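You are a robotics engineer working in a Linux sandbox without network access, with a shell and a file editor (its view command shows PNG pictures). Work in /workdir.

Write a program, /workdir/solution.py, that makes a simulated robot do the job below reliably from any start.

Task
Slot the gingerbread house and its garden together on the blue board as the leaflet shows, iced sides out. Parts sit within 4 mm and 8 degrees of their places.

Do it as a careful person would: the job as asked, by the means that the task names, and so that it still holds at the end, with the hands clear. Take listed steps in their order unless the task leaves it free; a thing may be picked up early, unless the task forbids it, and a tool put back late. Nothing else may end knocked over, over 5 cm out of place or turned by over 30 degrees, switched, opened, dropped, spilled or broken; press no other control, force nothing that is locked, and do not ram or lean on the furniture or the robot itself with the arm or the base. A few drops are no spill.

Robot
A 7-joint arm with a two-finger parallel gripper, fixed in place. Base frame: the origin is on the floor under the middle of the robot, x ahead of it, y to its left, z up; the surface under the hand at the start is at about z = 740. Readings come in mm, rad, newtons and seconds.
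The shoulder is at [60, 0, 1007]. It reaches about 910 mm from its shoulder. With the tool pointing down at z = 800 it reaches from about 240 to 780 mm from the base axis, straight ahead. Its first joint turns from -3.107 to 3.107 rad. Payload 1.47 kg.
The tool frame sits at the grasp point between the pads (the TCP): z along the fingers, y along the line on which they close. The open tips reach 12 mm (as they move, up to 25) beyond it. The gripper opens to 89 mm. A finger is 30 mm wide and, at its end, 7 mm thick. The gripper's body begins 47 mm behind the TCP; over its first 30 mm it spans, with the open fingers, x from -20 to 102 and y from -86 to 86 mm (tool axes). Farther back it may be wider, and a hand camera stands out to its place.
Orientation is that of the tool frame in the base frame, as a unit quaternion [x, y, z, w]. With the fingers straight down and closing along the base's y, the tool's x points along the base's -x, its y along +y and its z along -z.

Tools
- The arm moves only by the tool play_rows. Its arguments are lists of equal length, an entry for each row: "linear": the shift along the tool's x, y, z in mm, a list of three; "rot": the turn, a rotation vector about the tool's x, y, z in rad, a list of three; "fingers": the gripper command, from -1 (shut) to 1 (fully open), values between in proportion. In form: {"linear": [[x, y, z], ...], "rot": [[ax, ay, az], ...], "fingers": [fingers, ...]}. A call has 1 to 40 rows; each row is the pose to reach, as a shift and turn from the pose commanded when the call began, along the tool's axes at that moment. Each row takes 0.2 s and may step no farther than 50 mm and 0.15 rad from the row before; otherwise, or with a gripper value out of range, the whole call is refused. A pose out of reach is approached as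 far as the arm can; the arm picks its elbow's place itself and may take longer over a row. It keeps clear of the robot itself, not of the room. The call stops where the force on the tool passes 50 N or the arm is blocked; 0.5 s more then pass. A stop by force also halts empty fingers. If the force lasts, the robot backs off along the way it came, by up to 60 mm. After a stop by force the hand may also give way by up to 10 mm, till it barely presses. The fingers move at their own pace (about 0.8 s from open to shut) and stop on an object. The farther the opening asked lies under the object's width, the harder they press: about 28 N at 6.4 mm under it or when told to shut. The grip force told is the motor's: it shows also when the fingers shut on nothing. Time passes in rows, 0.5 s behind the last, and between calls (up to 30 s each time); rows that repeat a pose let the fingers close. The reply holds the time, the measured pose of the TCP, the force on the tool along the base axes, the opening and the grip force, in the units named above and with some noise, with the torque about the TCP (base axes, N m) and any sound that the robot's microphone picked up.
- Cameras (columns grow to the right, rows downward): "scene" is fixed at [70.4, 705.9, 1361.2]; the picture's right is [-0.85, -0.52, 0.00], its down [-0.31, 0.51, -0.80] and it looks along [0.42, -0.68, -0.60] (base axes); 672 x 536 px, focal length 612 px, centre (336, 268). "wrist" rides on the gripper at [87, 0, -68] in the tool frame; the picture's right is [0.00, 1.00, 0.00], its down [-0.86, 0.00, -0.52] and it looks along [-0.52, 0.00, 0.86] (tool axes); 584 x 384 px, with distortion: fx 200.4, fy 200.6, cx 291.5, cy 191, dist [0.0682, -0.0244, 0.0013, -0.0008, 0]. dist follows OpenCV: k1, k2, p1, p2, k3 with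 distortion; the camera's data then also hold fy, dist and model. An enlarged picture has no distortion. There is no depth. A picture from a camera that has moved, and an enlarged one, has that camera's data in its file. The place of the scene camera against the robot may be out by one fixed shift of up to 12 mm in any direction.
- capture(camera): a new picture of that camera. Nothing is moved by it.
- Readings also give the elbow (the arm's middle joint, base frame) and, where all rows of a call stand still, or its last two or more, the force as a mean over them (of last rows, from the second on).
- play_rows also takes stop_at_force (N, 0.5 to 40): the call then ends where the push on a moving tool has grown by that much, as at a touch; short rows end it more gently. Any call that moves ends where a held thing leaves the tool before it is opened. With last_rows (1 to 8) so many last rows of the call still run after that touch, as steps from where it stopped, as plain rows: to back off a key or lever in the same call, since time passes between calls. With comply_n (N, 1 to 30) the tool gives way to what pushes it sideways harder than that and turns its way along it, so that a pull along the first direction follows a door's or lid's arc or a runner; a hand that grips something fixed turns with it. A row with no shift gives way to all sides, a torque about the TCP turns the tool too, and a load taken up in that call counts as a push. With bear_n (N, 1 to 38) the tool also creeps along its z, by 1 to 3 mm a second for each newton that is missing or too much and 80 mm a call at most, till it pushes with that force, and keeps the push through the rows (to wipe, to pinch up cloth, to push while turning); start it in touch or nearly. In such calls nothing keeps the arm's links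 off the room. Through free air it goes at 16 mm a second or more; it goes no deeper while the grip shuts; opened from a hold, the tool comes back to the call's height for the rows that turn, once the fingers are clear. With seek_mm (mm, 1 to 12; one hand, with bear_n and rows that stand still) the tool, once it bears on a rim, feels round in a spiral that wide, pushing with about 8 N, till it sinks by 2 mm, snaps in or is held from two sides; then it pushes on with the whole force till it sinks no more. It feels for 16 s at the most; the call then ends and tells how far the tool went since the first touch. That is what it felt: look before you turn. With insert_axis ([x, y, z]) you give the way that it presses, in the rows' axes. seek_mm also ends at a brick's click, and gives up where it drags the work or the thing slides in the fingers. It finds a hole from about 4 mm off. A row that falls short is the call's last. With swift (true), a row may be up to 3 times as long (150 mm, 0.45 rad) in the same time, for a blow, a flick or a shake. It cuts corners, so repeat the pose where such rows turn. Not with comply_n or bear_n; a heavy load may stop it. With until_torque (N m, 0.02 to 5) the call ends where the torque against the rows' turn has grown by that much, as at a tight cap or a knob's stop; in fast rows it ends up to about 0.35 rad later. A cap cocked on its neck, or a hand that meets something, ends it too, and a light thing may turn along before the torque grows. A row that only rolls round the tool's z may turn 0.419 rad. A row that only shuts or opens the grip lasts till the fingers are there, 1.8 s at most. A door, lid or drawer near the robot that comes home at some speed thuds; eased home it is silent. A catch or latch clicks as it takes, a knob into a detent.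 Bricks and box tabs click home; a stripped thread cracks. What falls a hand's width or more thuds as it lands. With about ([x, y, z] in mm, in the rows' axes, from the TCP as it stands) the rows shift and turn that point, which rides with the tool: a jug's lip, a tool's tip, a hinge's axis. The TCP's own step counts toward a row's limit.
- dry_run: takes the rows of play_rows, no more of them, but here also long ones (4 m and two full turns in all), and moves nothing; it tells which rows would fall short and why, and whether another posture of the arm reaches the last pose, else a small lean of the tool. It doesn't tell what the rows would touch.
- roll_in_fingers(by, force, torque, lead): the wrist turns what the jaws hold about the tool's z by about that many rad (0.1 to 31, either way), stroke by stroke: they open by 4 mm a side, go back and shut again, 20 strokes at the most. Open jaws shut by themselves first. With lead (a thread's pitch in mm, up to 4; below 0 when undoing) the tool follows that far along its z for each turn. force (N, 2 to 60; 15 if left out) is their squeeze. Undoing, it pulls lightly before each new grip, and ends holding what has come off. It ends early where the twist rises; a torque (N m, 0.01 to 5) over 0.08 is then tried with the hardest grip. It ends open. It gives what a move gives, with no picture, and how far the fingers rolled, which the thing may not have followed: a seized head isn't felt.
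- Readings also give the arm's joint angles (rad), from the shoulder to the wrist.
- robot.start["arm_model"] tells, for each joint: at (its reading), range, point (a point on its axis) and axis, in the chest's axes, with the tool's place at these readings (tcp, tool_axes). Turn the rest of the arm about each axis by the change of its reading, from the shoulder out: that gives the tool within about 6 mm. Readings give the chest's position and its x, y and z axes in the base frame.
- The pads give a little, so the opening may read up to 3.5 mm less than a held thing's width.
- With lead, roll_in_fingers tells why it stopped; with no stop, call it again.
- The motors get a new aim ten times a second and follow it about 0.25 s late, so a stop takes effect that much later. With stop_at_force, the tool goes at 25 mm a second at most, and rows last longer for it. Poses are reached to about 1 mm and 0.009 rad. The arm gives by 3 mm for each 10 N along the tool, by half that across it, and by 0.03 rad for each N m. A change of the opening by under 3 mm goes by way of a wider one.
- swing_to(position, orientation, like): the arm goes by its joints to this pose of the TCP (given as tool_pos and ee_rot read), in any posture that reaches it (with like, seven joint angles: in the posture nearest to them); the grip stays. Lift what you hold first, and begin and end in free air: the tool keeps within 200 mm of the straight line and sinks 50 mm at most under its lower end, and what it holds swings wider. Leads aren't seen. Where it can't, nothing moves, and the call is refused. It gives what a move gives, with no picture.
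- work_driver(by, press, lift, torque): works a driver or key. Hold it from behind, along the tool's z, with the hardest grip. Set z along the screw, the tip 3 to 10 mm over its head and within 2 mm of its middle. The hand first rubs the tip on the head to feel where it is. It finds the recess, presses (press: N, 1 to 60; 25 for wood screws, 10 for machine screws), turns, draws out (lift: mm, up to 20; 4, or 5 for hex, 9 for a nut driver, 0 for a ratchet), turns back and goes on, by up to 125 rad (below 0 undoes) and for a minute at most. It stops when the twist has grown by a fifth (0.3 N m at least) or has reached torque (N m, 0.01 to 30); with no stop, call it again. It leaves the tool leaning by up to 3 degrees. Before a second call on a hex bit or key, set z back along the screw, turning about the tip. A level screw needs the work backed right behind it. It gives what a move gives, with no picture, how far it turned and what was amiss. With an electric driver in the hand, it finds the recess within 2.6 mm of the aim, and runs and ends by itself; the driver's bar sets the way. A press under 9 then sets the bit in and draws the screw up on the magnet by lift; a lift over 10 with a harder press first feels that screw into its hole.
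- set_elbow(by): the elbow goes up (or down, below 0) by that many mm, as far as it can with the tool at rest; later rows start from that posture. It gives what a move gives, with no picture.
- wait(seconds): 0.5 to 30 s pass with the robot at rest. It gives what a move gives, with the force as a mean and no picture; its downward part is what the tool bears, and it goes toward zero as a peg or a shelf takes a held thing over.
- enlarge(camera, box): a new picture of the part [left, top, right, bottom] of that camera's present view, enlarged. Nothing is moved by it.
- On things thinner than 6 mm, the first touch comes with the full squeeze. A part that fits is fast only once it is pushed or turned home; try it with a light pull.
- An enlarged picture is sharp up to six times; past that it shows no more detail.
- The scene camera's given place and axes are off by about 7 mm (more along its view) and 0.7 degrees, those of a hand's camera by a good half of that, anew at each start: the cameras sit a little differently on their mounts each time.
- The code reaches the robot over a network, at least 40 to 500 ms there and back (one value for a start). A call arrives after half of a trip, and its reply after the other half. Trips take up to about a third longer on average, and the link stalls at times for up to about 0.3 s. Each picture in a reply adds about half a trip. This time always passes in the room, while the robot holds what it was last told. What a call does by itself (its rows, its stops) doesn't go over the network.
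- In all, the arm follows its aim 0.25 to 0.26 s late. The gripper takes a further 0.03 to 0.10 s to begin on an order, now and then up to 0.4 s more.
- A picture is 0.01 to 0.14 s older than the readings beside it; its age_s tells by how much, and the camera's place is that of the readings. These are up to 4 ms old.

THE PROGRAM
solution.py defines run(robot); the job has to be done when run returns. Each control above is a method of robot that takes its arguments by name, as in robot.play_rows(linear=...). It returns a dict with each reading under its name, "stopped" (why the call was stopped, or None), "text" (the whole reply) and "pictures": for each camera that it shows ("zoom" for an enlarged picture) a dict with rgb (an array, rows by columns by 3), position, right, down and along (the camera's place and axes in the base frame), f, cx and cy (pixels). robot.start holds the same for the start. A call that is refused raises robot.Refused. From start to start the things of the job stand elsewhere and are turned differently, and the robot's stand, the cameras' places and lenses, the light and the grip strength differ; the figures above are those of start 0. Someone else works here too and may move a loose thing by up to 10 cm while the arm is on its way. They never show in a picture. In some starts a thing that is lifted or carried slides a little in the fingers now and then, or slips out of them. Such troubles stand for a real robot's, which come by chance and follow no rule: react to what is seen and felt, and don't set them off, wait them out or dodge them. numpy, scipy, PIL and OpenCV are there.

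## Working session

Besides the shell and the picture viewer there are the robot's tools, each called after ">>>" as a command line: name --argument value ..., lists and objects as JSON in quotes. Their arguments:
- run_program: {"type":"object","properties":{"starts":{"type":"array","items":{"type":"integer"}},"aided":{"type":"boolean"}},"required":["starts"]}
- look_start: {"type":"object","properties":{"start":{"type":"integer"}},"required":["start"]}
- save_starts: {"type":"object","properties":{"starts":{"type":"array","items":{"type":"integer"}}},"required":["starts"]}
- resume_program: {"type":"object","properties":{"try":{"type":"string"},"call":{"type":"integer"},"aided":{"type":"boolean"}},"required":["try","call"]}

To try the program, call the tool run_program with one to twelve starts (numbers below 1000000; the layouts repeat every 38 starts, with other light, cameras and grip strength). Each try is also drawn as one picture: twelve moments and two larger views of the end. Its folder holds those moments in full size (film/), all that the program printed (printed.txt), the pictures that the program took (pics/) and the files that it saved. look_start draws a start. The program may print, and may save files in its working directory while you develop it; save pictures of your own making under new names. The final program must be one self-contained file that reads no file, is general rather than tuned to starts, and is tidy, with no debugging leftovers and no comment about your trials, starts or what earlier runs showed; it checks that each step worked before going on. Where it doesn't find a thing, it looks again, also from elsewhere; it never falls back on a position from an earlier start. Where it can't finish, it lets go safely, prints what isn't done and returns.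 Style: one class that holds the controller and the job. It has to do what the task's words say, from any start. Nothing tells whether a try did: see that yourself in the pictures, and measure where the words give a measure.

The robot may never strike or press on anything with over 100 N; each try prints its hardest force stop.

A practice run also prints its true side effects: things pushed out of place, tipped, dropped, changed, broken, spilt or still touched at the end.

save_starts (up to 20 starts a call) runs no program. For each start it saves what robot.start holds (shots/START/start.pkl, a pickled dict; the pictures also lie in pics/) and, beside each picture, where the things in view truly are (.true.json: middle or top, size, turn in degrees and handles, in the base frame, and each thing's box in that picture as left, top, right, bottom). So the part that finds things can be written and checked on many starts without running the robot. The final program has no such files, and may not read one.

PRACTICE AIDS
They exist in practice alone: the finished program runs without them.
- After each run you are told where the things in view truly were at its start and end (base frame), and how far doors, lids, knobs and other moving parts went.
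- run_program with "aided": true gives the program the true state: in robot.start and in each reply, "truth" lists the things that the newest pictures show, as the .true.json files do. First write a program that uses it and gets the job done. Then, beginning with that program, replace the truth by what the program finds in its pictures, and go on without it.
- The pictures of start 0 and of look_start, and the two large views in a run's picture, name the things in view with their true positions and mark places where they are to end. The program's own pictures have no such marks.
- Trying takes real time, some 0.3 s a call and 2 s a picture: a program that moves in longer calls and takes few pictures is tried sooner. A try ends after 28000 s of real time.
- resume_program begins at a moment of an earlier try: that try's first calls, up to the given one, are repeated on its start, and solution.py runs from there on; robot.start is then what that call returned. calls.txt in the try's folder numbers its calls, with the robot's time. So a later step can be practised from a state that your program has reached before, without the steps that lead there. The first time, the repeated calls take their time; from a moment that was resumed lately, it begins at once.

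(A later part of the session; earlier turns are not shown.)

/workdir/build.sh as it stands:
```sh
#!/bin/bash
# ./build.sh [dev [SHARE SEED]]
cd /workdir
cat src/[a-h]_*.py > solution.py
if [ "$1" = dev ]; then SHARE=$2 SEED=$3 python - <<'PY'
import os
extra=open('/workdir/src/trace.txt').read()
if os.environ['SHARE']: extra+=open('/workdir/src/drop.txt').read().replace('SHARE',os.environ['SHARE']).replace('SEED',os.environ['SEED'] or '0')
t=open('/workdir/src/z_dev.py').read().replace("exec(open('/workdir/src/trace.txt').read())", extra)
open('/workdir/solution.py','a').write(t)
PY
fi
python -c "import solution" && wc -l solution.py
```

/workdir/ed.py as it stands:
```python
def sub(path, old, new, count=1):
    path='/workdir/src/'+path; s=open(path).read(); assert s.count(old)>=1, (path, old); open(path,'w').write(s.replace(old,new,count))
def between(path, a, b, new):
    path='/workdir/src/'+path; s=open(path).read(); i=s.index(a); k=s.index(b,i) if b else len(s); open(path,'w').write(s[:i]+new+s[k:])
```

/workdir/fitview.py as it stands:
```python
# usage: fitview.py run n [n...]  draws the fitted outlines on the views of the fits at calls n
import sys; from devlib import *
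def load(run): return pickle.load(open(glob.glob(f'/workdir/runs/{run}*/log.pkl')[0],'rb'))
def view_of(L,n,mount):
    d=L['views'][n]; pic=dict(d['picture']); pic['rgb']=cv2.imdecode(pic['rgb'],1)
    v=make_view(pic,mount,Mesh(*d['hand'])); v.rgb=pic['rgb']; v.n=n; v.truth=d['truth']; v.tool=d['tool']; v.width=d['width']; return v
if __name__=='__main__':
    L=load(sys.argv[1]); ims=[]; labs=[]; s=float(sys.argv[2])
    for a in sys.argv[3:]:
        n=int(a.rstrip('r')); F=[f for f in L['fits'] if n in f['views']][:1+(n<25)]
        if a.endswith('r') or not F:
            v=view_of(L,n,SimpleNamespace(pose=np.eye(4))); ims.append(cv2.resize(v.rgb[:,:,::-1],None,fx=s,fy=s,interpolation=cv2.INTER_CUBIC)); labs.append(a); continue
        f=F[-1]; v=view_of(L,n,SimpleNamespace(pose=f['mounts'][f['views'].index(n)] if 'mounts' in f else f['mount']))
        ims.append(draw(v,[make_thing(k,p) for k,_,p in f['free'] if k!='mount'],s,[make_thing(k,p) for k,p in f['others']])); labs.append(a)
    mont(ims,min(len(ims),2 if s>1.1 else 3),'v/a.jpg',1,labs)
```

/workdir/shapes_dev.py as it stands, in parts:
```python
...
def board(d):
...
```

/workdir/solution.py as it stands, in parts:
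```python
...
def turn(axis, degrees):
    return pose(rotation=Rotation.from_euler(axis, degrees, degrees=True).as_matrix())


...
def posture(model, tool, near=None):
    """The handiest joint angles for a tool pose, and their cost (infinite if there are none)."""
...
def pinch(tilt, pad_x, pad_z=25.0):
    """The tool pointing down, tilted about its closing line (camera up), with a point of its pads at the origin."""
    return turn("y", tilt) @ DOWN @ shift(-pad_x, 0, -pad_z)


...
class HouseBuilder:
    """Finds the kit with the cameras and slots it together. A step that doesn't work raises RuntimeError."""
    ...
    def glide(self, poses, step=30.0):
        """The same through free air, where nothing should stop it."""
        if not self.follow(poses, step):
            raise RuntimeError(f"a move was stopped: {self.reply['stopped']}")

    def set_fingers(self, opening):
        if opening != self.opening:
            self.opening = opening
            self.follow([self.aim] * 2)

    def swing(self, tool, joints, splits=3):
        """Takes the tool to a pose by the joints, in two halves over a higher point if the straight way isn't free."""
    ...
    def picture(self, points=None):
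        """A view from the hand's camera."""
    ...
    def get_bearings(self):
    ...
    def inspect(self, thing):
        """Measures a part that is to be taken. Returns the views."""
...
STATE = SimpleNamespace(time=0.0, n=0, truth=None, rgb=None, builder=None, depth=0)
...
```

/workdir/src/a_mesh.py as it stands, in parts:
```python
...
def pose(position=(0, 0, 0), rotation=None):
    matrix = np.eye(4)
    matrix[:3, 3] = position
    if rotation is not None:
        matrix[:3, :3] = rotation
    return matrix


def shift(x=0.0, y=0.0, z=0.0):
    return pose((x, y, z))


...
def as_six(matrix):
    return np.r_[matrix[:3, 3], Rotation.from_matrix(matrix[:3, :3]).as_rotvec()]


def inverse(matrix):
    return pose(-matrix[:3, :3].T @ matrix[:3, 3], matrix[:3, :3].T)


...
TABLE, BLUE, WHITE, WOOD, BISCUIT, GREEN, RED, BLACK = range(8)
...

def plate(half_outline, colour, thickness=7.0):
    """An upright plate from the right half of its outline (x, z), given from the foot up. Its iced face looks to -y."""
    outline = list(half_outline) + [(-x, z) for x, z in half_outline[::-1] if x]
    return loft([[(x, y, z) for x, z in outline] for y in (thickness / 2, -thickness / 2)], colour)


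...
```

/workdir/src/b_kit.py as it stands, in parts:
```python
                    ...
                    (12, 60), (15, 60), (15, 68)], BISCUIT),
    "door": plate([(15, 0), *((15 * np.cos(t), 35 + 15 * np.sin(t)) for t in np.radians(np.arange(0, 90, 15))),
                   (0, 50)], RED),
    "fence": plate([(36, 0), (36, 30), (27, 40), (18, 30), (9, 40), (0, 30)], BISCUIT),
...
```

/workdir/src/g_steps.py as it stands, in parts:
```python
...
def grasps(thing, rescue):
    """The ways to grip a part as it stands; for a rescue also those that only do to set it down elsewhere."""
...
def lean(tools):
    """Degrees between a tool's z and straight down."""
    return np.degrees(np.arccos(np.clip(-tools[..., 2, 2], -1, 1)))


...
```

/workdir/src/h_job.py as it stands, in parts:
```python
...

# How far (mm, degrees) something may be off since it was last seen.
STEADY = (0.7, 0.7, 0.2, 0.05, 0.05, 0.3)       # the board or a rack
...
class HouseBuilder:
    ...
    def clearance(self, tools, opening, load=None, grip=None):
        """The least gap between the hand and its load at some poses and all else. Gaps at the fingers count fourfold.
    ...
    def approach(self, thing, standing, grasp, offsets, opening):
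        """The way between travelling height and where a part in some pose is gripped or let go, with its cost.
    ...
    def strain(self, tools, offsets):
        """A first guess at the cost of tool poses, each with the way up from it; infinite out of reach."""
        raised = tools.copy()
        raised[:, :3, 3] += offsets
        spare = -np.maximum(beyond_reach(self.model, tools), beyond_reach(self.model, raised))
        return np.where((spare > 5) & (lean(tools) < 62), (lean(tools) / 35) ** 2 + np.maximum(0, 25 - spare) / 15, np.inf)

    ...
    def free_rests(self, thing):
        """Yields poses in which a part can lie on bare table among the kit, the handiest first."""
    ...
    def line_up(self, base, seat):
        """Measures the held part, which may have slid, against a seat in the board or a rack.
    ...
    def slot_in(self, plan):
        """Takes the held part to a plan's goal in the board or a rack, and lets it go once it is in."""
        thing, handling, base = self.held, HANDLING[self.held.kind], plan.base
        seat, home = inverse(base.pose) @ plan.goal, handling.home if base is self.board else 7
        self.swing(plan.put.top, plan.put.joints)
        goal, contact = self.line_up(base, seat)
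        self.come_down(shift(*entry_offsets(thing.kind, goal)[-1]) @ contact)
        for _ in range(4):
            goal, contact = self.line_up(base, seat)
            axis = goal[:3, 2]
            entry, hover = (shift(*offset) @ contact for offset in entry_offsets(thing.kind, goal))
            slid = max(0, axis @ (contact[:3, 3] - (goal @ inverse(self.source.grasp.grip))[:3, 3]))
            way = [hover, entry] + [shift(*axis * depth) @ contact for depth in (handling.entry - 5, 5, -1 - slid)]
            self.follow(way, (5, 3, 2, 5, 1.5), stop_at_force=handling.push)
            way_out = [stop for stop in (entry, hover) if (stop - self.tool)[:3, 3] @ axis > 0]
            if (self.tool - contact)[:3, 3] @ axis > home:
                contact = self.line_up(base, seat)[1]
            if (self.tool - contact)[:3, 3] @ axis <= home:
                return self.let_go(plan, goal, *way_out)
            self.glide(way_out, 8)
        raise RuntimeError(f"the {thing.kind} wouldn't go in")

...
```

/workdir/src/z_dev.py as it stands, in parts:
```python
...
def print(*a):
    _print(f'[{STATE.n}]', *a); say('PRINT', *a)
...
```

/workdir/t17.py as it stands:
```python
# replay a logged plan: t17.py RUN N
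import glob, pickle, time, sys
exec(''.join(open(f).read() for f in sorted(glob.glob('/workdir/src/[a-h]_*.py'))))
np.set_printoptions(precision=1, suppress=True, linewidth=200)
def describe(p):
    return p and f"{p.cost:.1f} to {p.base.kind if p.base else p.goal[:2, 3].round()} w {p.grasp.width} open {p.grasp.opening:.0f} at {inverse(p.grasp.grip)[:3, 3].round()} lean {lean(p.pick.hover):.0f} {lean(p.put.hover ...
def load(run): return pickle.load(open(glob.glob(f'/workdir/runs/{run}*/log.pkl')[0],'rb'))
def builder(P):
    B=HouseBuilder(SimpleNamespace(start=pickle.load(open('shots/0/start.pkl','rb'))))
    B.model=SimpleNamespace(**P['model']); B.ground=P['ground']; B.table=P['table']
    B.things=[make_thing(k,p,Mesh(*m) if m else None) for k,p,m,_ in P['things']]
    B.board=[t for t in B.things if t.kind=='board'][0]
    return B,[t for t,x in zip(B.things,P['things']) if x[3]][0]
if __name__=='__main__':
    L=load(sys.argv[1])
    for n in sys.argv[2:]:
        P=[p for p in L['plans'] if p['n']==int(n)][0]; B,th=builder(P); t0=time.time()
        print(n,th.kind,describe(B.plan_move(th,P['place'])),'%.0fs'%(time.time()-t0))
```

```bash
cd /workdir; python - <<'E'
from ed import *
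sub('a_mesh.py','def plate(half_outline, colour, thickness=7.0):\n    """An upright plate from the right half of its outline (x, z), given from the foot up. Its iced face looks to -y."""',
'def plate(half_outline, colour, thickness=6.5):\n    """An upright plate from the right half of its outline (x, z), given from the foot up. Its iced face looks to -y.\n\n    The plates are 7 mm thick, but look thinner with their rounded edges.\n    """')
sub('b_kit.py','plate([(15, 0), *((15 * np.cos(t), 35 + 15 * np.sin(t)) for t in np.radians(np.arange(0, 90, 15))),\n                   (0, 50)], RED)',
 'plate([(14.9, 0.1), *((14.9 * np.cos(t), 35 + 14.9 * np.sin(t)) for t in np.radians(range(0, 90, 15))),\n                   (0, 49.9)], RED)')
H='h_job.py'
sub(H,'''        for _ in range(4):
            goal, contact = self.line_up(base, seat)
            axis = goal[:3, 2]
''','''        for aside in FEELING:
            goal, contact = self.line_up(base, seat)
            axis, contact = goal[:3, 2], shift(*goal[:3, :2] @ aside) @ contact
''')
sub(H,'''# How far (mm, degrees) something''','''# Where a part is aimed, along and across its slot (mm), attempt after attempt.
FEELING = [(0, 0), (0, 0), (0, 2.2), (0, -2.2), (2, 0), (-2, 0)]

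# How far (mm, degrees) something''')
E
cat > t20.py <<'E'
# why no plan? t20.py RUN N
from t17 import *
import collections
L=load(sys.argv[1]); P=[p for p in L['plans'] if p['n']==int(sys.argv[2])][0]; B,th=builder(P)
print(th.kind,th.pose[:3,3],'axes',th.pose[:3,:3].T.tolist() and th.pose[:3,:3].T.round(2).tolist(),'in board',as_six(inverse(B.board.pose)@th.pose)[:3])
G=grasps(th,True); st=B.strain(np.array([g.tool for g in G]),np.array([g.lift for g in G]))
out=[]
for g,s in zip(G,st):
    if s<np.inf:
        c=B.approach(th,g.tool@g.grip,g,[g.lift],g.opening).cost
        out.append((c+s+g.cost,-B.clearance([g.tool],g.opening),g.width,g.opening,lean(g.tool),inverse(g.grip)[:3,3].round()))
print(len(G),len(out),sum(o[0]<np.inf for o in out))
for o in sorted(out,key=lambda o:o[:2])[:5]: print('%.1f gap %.1f'%(o[0],-o[1]),o[2:4],round(o[4]),o[5])
print('rests',[r[:2,3].round().tolist() for r in B.free_rests(th)][::3])
E
python t20.py 026_start10 373; python t20.py 026_start7 177;  python fitview.py 026_start7 1 168 174 177
```

```text
roof [357.1  33.2 765.5] axes [[-0.77, 0.42, -0.48], [0.48, 0.88, -0.0], [0.42, -0.23, -0.88]] in board [-176.8   24.5   13.3]
1802 500 0
inf gap 1.7 (76, 87) 32 [ -0. -61. -16.]
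inf gap 1.7 (76, 87) 32 [ -0. -61. -16.]
inf gap 1.6 (76, 87) 28 [ -0. -25. -12.]
inf gap 1.6 (76, 87) 28 [  0. -25. -12.]
inf gap 1.6 (76, 87) 28 [  0. -25. -12.]
rests [[445.0, 235.0], [445.0, 235.0], [460.0, 325.0], [460.0, 325.0], [490.0, 400.0], [490.0, 160.0], [490.0, 160.0], [565.0, 430.0], [565.0, 430.0], [445.0, -230.0]]
door [485.6 -81.4 761.6] axes [[0.75, -0.19, -0.63], [0.27, 0.96, 0.02], [0.6, -0.19, 0.78]] in board [-23.8 -57.1   8.6]
1216 232 0
inf gap -6.3 (30, 34) 47 [-0. 19. 45.]
inf gap -6.3 (30, 34) 47 [-0. 19. 45.]
inf gap -6.5 (30, 41) 47 [-0. 19. 45.]
inf gap -6.5 (30, 41) 47 [-0. 19. 45.]
inf gap -9.3 (30, 34) 47 [-0. 25. 45.]
rests [[450.0, 340.0], [455.0, 322.0], [445.0, 305.0], [415.0, 345.0], [604.0, 334.0], [586.0, 364.0], [567.0, 362.0], [710.0, -129.0], [706.0, -111.0], [681.0, -150.0], [631.0, -378.0], [616.0, -389.0], [597.0, -386.0], [623.0, -344.0]]
```

View /workdir/v/a.jpg

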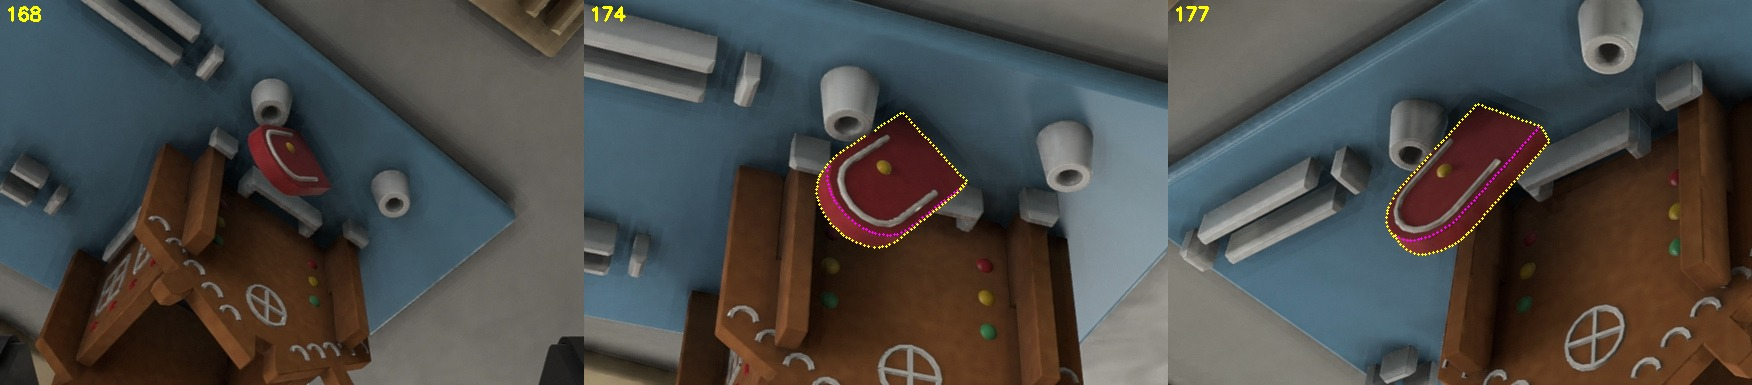

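```bash
cd /workdir; ./build.sh dev; cat >> solution.py <<'E'
def build(self):
    self.get_bearings()
    door=[t for t in self.things if t.kind=='door'][0]
    self.inspect(door)
    tools=[door.pose@shift(z=30)@pinch(0,0)@turn('z',a) for a in (0,180)]
    tool=min(tools,key=lambda t:posture(self.model,t)[1]); top=shift(z=160)@tool
    self.swing(top,posture(self.model,top)[0]); self.set_fingers(17); self.glide([shift(z=30)@tool,tool],(30,5))
    for ask in (6.7,6.4,6.15,6.03):
        self.set_fingers(ask); r=self.reply; a=(r['grip_width'],r['gripper_force'])
        self.glide([shift(z=4)@tool],2); r=self.robot.wait(seconds=1); print(ask,a,r['grip_width'],r['gripper_force'],r['text'].count('heard'))
        self.glide([tool],2); self.set_fingers(17)
    self.set_fingers(6.1); self.glide([top],30); self.picture(); print([x['centre'] for x in STATE.truth if 'door' in x['name']],self.reply['grip_width'],self.reply['gripper_force'])
    self.glide([shift(z=30)@tool,tool],(30,3)); self.set_fingers(17); self.set_fingers(6.1); print('empty?',self.reply['grip_width'],self.reply['gripper_force']); self.set_fingers(17); self.glide([top]); self.set_fingers(6.1); print('empty',[(r['grip_width'],r['gripper_force']) for r in [self.robot.wait(seconds=.5) for _ in range(4)]])
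HouseBuilder.build=build
E
```

```text
1911 solution.py
```

>>> run_program --starts '[0,2]' --aided true

```text
start 0: the program ran to its end; ended at 102 s after 64 calls; force stops 0; side effects: none; picture: runs/027_start0/film.png
truly, at the start (base frame, mm): house board middle [583.0, 97.0, 754.0], turned -90.0 degrees; gingerbread side wall middle [475.0, 346.0, 784.0], turned -93.0 degrees; gingerbread gable middle [591.0, 339.0, 800.0], turned -93.0 degrees; gingerbread roof panel middle [318.0, 260.0, 753.0], turned -144.0 degrees; striped lollipop middle [362.0, 86.0, 748.0], turned 49.0 degrees; gingerbread side wall middle [531.0, 343.0, 784.0], turned -93.0 degrees; gingerbread gable middle [652.0, 335.0, 800.0], turned -93.0 degrees; gingerbread roof panel middle [517.0, -364.0, 753.0], turned 126.0 degrees; striped lollipop middle [406.0, -36.0, 748.0], turned -145.0 degrees; chimney ridge middle [485.0, -180.0, 784.0], turned -83.0 degrees; biscuit door middle [422.0, -134.0, 775.0], turned -83.0 degrees; gingerbread fence middle [432.0, -217.0, 770.0], turned -83.0 degrees; short tree half middle [540.0, -133.0, 780.0], turned -83.0 degrees; tall tree half middle [549.0, -213.0, 792.0], turned -83.0 degrees; biscuit rack middle [518.0, -176.0, 753.0], turned -83.0 degrees
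truly, at the end (base frame, mm): house board middle [583.0, 97.0, 754.0], turned -90.0 degrees; gingerbread side wall middle [475.0, 346.0, 784.0], turned -93.0 degrees; gingerbread gable middle [591.0, 339.0, 800.0], turned -93.0 degrees; gingerbread roof panel middle [318.0, 260.0, 753.0], turned -144.0 degrees; striped lollipop middle [362.0, 86.0, 748.0], turned 49.0 degrees; gingerbread side wall middle [531.0, 343.0, 784.0], turned -93.0 degrees; gingerbread gable middle [652.0, 335.0, 800.0], turned -93.0 degrees; gingerbread roof panel middle [517.0, -364.0, 753.0], turned 126.0 degrees; striped lollipop middle [406.0, -36.0, 748.0], turned -145.0 degrees; chimney ridge middle [487.0, -180.0, 784.0], turned -83.0 degrees; biscuit door middle [424.0, -134.0, 775.0], turned -81.0 degrees; gingerbread fence middle [433.0, -216.0, 770.0], turned -84.0 degrees; short tree half middle [542.0, -134.0, 780.0], turned -83.0 degrees; tall tree half middle [551.0, -213.0, 792.0], turned -84.0 degrees; biscuit rack middle [519.0, -176.0, 753.0], turned -84.0 degrees
[33] 6.7 (7.2, 20.5) 7.2 20.6 0
[38] 6.4 (7.2, 2.2) 7.0 2.0 0
[43] 6.15 (6.9, 2.2) 7.1 2.4 0
[48] 6.03 (7.1, 3.1) 7.1 2.5 0
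[54] [[423.0, -133.0, 936.0]] 7.2 3.6
[57] empty? 6.8 2.3
[64] empty [(5.6, 0.1), (5.6, 0.0), (5.6, 0.0), (5.6, 0.0)]

start 2: the program ran to its end; ended at 95 s after 64 calls; force stops 0; side effects: none; picture: runs/027_start2/film.png
truly, at the start (base frame, mm): house board middle [476.0, -26.0, 754.0], turned -15.0 degrees; gingerbread side wall middle [474.0, 291.0, 784.0], turned -118.0 degrees; gingerbread gable middle [577.0, 236.0, 800.0], turned -118.0 degrees; gingerbread roof panel middle [592.0, 456.0, 753.0], turned -110.0 degrees; striped lollipop middle [694.0, 80.0, 748.0], turned -65.0 degrees; gingerbread side wall middle [524.0, 264.0, 784.0], turned -118.0 degrees; gingerbread gable middle [631.0, 207.0, 800.0], turned -118.0 degrees; gingerbread roof panel middle [518.0, -495.0, 753.0], turned -125.0 degrees; striped lollipop middle [373.0, -222.0, 748.0], turned -72.0 degrees; chimney ridge middle [540.0, -268.0, 784.0], turned -92.0 degrees; biscuit door middle [484.0, -213.0, 775.0], turned -92.0 degrees; gingerbread fence middle [482.0, -296.0, 770.0], turned -92.0 degrees; short tree half middle [601.0, -230.0, 780.0], turned -92.0 degrees; tall tree half middle [598.0, -310.0, 792.0], turned -92.0 degrees; biscuit rack middle [553.0, 248.0, 751.0], turned -118.0 degrees
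truly, at the end (base frame, mm): house board middle [476.0, -26.0, 754.0], turned -15.0 degrees; gingerbread side wall middle [474.0, 291.0, 784.0], turned -118.0 degrees; gingerbread gable middle [577.0, 236.0, 800.0], turned -118.0 degrees; gingerbread roof panel middle [592.0, 456.0, 753.0], turned -110.0 degrees; striped lollipop middle [694.0, 80.0, 748.0], turned -65.0 degrees; gingerbread side wall middle [524.0, 264.0, 784.0], turned -118.0 degrees; gingerbread gable middle [631.0, 207.0, 800.0], turned -118.0 degrees; gingerbread roof panel middle [518.0, -495.0, 753.0], turned -125.0 degrees; striped lollipop middle [373.0, -222.0, 748.0], turned -72.0 degrees; chimney ridge middle [539.0, -268.0, 784.0], turned -92.0 degrees; biscuit door middle [484.0, -213.0, 775.0], turned -90.0 degrees; gingerbread fence middle [482.0, -296.0, 770.0], turned -92.0 degrees; short tree half middle [601.0, -230.0, 780.0], turned -92.0 degrees; tall tree half middle [598.0, -310.0, 792.0], turned -92.0 degrees; biscuit rack middle [572.0, -269.0, 753.0], turned -92.0 degrees; leaflet middle [850.0, -8.0, 873.0], turned -91.0 degrees
[33] 6.7 (6.9, 0.1) 6.9 0.1 0
[38] 6.4 (7.0, 0.0) 7.0 0.5 0
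[43] 6.15 (6.7, 2.3) 7.3 2.2 0
[48] 6.03 (7.1, 2.5) 6.6 2.7 0
[54] [[484.0, -213.0, 935.0]] 7.2 3.0
[57] empty? 6.8 2.6
[64] empty [(5.5, 0.1), (5.5, 0.1), (5.5, 0.1), (5.5, 0.1)]
```

```bash
cd /workdir; ls; wc -l src/*; cat build.sh
```

```text
b_all.py
base.py
board_x.pkl
brief.sh
build.sh
bundle.py
cal.pkl
devfit.py
devlib.py
ed.py
exp_base.py
f1.txt
f2.txt
fitview.py
mont.py
pics
plot.py
rect.py
runs
search_dev.py
shapes_dev.py
sheet.py
shots
solution.py
src
src_v1
src_v2
start0
sup.py
t1.py
t10.py
t11.py
t12.py
t13.py
t14.py
t15.py
t16.py
t17.py
t18.py
t19.py
t2.py
t20.py
t3.py
t4.py
t5.py
t6.py
t7.py
t8.py
t9.py
v
   180 src/a_mesh.py
    83 src/b_kit.py
    76 src/c_kin.py
    66 src/d_hand.py
    27 src/drop.txt
   259 src/e_vision.py
   211 src/f_find.py
   198 src/g_steps.py
   712 src/h_job.py
    39 src/trace.txt
    87 src/z_dev.py
  1938 total
#!/bin/bash
# ./build.sh [dev [SHARE SEED]]
cd /workdir
cat src/[a-h]_*.py > solution.py
if [ "$1" = dev ]; then SHARE=$2 SEED=$3 python - <<'PY'
import os
extra=open('/workdir/src/trace.txt').read()
if os.environ['SHARE']: extra+=open('/workdir/src/drop.txt').read().replace('SHARE',os.environ['SHARE']).replace('SEED',os.environ['SEED'] or '0')
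t=open('/workdir/src/z_dev.py').read().replace("exec(open('/workdir/src/trace.txt').read())", extra)
open('/workdir/solution.py','a').write(t)
PY
fi
python -c "import solution" && wc -l solution.py
```

```bash
cd /workdir; cat src/a_*.py src/b_*.py
```

```text
from collections import namedtuple
from contextlib import contextmanager
from functools import lru_cache
from itertools import combinations, product
from types import SimpleNamespace

import cv2
import numpy as np
from scipy.ndimage import binary_erosion, gaussian_filter, gaussian_filter1d, maximum_filter
from scipy.spatial import cKDTree
from scipy.spatial.transform import Rotation


# ---------------------------------------------------------------- poses (4 x 4 matrices, mm)

def pose(position=(0, 0, 0), rotation=None):
    matrix = np.eye(4)
    matrix[:3, 3] = position
    if rotation is not None:
        matrix[:3, :3] = rotation
    return matrix


def shift(x=0.0, y=0.0, z=0.0):
    return pose((x, y, z))


def turn(axis, degrees):
    return pose(rotation=Rotation.from_euler(axis, degrees, degrees=True).as_matrix())


def nudge(six):
    """The pose of a shift (mm) and a rotation vector (rad)."""
    return pose(six[:3], Rotation.from_rotvec(six[3:]).as_matrix())


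def as_six(matrix):
    return np.r_[matrix[:3, 3], Rotation.from_matrix(matrix[:3, :3]).as_rotvec()]


def inverse(matrix):
    return pose(-matrix[:3, :3].T @ matrix[:3, 3], matrix[:3, :3].T)


def apply(matrix, points):
    return np.asarray(points, float) @ matrix[:3, :3].T + matrix[:3, 3]


def unit(vectors):
    return vectors / np.maximum(np.linalg.norm(vectors, axis=-1, keepdims=True), 1e-12)


def heading(matrix):
    """The turn of a pose's x axis about the vertical, in degrees."""
    return np.degrees(np.arctan2(matrix[1, 0], matrix[0, 0]))


def gap_between(a, b):
    """Distance (mm) and angle (degrees) between two poses."""
    six = as_six(inverse(a) @ b)
    return np.linalg.norm(six[:3]), np.degrees(np.linalg.norm(six[3:]))


# ---------------------------------------------------------------- solids

TABLE, BLUE, WHITE, WOOD, BISCUIT, GREEN, RED, BLACK = range(8)

# triangles with their colours; edges with the normals of the two faces that meet there
Mesh = namedtuple("Mesh", "triangles colours edges flanks")


def triangulate(ring):
    """Cuts a flat polygon into triangles by clipping its ears."""
    normal = np.cross(ring, np.roll(ring, -1, axis=0)).sum(axis=0)
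    left, triangles = list(range(len(ring))), []
    while len(left) > 3:
        for k in range(len(left)):
            ear = [left[k - 1], left[k], left[(k + 1) % len(left)]]
            corners, others = ring[ear], ring[[i for i in left if i not in ear]]
            sides = np.roll(corners, -1, axis=0) - corners
            inside = (np.cross(sides[:, None], others - corners[:, None]) @ normal >= 0).all(axis=0)
            if np.cross(sides[0], sides[1]) @ normal > 0 and not inside.any():
                break
        triangles.append(ear)
        del left[k]
    return triangles + [left]


def loft(rings, colour, closed=True):
    """The solid through flat rings of equally many corners, each anticlockwise seen from the next one."""
    rings = np.asarray(rings, float)
    count, size = rings.shape[:2]
    points = rings.reshape(-1, 3)
    faces = [[r * size + i, r * size + (i + 1) % size, (r + 1) * size + (i + 1) % size, (r + 1) * size + i]
             for r in range(count - 1) for i in range(size)]
    if closed:
        faces += [list(range(size))[::-1], list(range((count - 1) * size, count * size))]
    triangles, flanks = [], {}
    for face in faces:
        ring = points[face]
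        normal = unit(np.cross(ring, np.roll(ring, -1, axis=0)).sum(axis=0))
        triangles += [ring[t] for t in (triangulate(ring) if len(face) > 4 else ([0, 1, 2], [0, 2, 3]))]
        for a, b in zip(face, face[1:] + face[:1]):
            flanks.setdefault((min(a, b), max(a, b)), []).append(normal)
    return Mesh(np.array(triangles), np.full(len(triangles), colour), points[np.array(list(flanks))],
                np.array([(normals[0], normals[-1] * (1 if len(normals) > 1 else -1)) for normals in flanks.values()]))


def join(meshes):
    return Mesh(*(np.concatenate(fields) for fields in zip(*meshes)))


def moved(mesh, matrix):
    return Mesh(apply(matrix, mesh.triangles), mesh.colours, apply(matrix, mesh.edges), mesh.flanks @ matrix[:3, :3].T)


def block(x, y, length, width, foot, top, colour, bevel=0.0):
    """An upright box with its middle at x, y and a bevel round its top."""
    def ring(inset, z):
        return [(x + sx * (length / 2 - inset), y + sy * (width / 2 - inset), z)
                for sx, sy in ((-1, -1), (1, -1), (1, 1), (-1, 1))]
    return loft([ring(0, foot), ring(0, top - bevel)] + ([ring(bevel, top)] if bevel else []), colour)


def slab(length, width, thickness, radius, colour):
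    """A box with rounded edges, the middle of its top at the origin."""
    def ring(inset, z):
        cut = 0.59 * (radius - inset) + 0.1
        half = [(length / 2 - inset, cut + inset - width / 2), (length / 2 - inset, width / 2 - inset - cut),
                (length / 2 - inset - cut, width / 2 - inset), (cut + inset - length / 2, width / 2 - inset)]
        return [(side * x, side * y, z) for side in (1, -1) for x, y in half]
    arc = [(radius * (1 - np.sin(t)), radius * (1 - np.cos(t))) for t in np.radians((0, 30, 60, 90))]
    return loft([ring(inset, rise - thickness) for inset, rise in arc] + [ring(inset, -drop) for inset, drop in arc[::-1]],
                colour)


def lathe(profile, colour, x=0.0, y=0.0, sides=16, closed=True):
    """A turned solid from (radius, height) pairs."""
    angles = (np.arange(sides) + 0.5) * 2 * np.pi / sides
    return loft([np.c_[x + r * np.cos(angles), y + r * np.sin(angles), np.full(sides, z)] for r, z in profile],
                colour, closed)


def plate(half_outline, colour, thickness=6.5):
    """An upright plate from the right half of its outline (x, z), given from the foot up. Its iced face looks to -y.

    The plates are 7 mm thick, but look thinner with their rounded edges.
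    """
    outline = list(half_outline) + [(-x, z) for x, z in half_outline[::-1] if x]
    return loft([[(x, y, z) for x, z in outline] for y in (thickness / 2, -thickness / 2)], colour)


def bounds(mesh):
    """The lowest and the highest corner of the box round a mesh."""
    return np.array([mesh.edges.min(axis=(0, 1)), mesh.edges.max(axis=(0, 1))])


def lattice(low, high, spacing):
    """Evenly spaced points that fill a box."""
    return np.stack(np.mgrid[tuple(slice(a, b, spacing) for a, b in zip(low, high))], axis=-1)


def cast(mesh, origin, rays):
    """What rays from one point meet first: distance (in ray lengths), colour and face normal."""
    corners = (mesh.triangles - origin).astype(np.float32)
    normals = np.cross(corners[:, 1] - corners[:, 0], corners[:, 2] - corners[:, 0])
    heights = (normals * corners[:, 0]).sum(axis=1)
    facing = heights < 0
    corners, normals, heights, colours = corners[facing], normals[facing], heights[facing], mesh.colours[facing]
    distance, colour, normal = np.full(len(rays), np.inf), np.full(len(rays), TABLE), np.zeros((len(rays), 3))
    rays = rays.astype(np.float32)
    within = np.ones((len(rays), len(corners)), bool)
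    for k in range(3):
        within &= rays @ np.cross(corners[:, k], corners[:, k - 1]).T >= 0
    ray, face = np.nonzero(within)
    reach = heights[face] / np.minimum((rays[ray] * normals[face]).sum(axis=1), -1e-9)
    order = np.argsort(-reach)
    ray, face = ray[order], face[order]
    distance[ray], colour[ray], normal[ray] = reach[order], colours[face], unit(normals[face])
    return distance, colour, normal


# ---------------------------------------------------------------- the kit

SLOPE = 35.0                      # of the roof, degrees
PEG = np.array([37.6, 77.7])      # foot of a gable's peg (x, z)
BALL_RADIUS, STICK_LENGTH = 11.4, 56.5      # the length is taken from the ball's middle


def gable_outline():
    up, out = (np.array([-np.cos(np.radians(SLOPE)), np.sin(np.radians(SLOPE))]),
               np.array([np.sin(np.radians(SLOPE)), np.cos(np.radians(SLOPE))]))
    peg = [tuple(PEG + a * up + b * out) for a, b in
           ((-4.6, 0), (-4.6, 10), (-2.8, 13.5), (2.8, 13.5), (4.6, 10), (4.6, 0))]
    return [(34, 0), (35.5, 3), (35.5, 35), (44.5, 35), (44.5, 3), (46, 0), (60, 0), (60, 62),
            *peg, (6, 99.8), (4.4, 96.5), (4.4, 86)]


def board_mesh():
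    parts = [slab(260.5, 190.8, 10.3, 4.9, BLUE)]
    rails = [(-30, -33.3, 42, 5)]
    for s in (-1, 1):
        rails += [(-30 + s * 18.4, -27.8, 5, 6), (76, -66 + s * 6.5, 56, 5), (76 + s * 39.3, -66, 5, 12),
                  (86 + s * 33.3, 35, 5, 12)]
        for t in (-1, 1):
            rails += [(-30 + s * 40 + t * 6.5, 22, 5, 54), (-30 + s * 40, 22 + t * 61.3, 12, 5),
                      (86 + s * 16.5, 35 + t * 6.5, 15, 5)]
        parts.append(lathe([(9.2, 0), (7.7, 15.8), (3, 15.8), (3, 0)], WHITE, -30 + s * 36, -68, closed=False))
    return join(parts + [block(x, y, length + 0.8, width + 0.8, 0, 12, WHITE, 1.9) for x, y, length, width in rails])


def rack_mesh(slots, sockets=()):
    rails = [block(x, y + s * 7.2, length, 5, 0, 12, WOOD, 2) for _, x, y, length in slots for s in (-1, 1)]
    return join([block(0, 0, 150, 220, -10, 0, WOOD, 2), *rails,
                 *(lathe([(9, 0), (7, 16)], WOOD, x, y) for x, y in sockets)])


def roof_mesh():
    outline = [(0, -60), (38, -60), (38, 60), (0, 60), (0, 45.3), (5.9, 45.3), (5.9, 34.7), (0, 34.7),
               (0, -34.7), (5.9, -34.7), (5.9, -45.3), (0, -45.3)]
    half = loft([[(x, y, z) for x, y in outline] for z in (0, 7)], BISCUIT)
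    return join([half, moved(half, turn("z", 180)), lathe([(10.5, 7), (10.3, 19.2), (7.6, 24.2), (3, 26)], RED)])


def lollipop_mesh():
    """The ball's middle is the origin and the stick points along -z."""
    borders = (167, 153, 125.6, 108.3, 81, 64, 35, 2)
    bands = [lathe([(BALL_RADIUS * np.sin(t), BALL_RADIUS * np.cos(t)) for t in np.radians(np.linspace(low, high, 3))],
                   RED if k % 2 else WHITE, closed=False) for k, (low, high) in enumerate(zip(borders, borders[1:]))]
    stick = lathe([(1, -STICK_LENGTH), (2.1, 1 - STICK_LENGTH), (2.5, 2.5 - STICK_LENGTH), (2.5, -11)], WHITE, sides=10)
    return join([*bands, stick])


TREE_SIDE = [(30, 0), (30, 14), (21, 30), (26, 30), (15, 52), (20, 52)]

# What stands in the racks: (kind, x, y, length of the rails).
SLOTS = {
    "wall rack": [("wall", 0, -90, 54), ("wall", 0, -33, 54), ("gable", 0, 27.5, 54), ("gable", 0, 88, 54)],
    "garden rack": [("door", -53, -90, 24), ("fence", 30, -90, 52), ("ridge", 0, -33, 52),
                    ("short tree", -40, 27, 44), ("tall tree", 40, 27, 44)],
}

MESHES = {
    "board": board_mesh(),
    "wall rack": rack_mesh(SLOTS["wall rack"]),
    "garden rack": rack_mesh(SLOTS["garden rack"], [(-36, 85), (36, 85)]),
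    "wall": plate([(58, 0), (58, 68), (46, 68), (44.5, 65), (44.5, 34), (35.5, 34), (35.5, 65), (34, 68)], BISCUIT),
    "gable": plate(gable_outline(), BISCUIT),
    "ridge": plate([(34, 0), (35.4, 3.5), (35.4, 6), (44.6, 6), (44.6, 3.5), (46, 0), (54, 0), (54, 36), (12, 36),
                    (12, 60), (15, 60), (15, 68)], BISCUIT),
    "door": plate([(14.9, 0.1), *((14.9 * np.cos(t), 35 + 14.9 * np.sin(t)) for t in np.radians(range(0, 90, 15))),
                   (0, 49.9)], RED),
    "fence": plate([(36, 0), (36, 30), (27, 40), (18, 30), (9, 40), (0, 30)], BISCUIT),
    "short tree": plate([*TREE_SIDE, (15, 60), (6, 60), (4.4, 57), (4.4, 30)], GREEN),
    "tall tree": plate([(4.4, 31), (4.4, 3), (6, 0), *TREE_SIDE, (0, 84)], GREEN),
    "roof": roof_mesh(),
    "lollipop": lollipop_mesh(),
}


def plate_frame(kind):
    """A frame in the middle plane of a flat part, with its y across that plane."""
    return shift(z=3.5) @ turn("x", 90) if kind == "roof" else np.eye(4)
```

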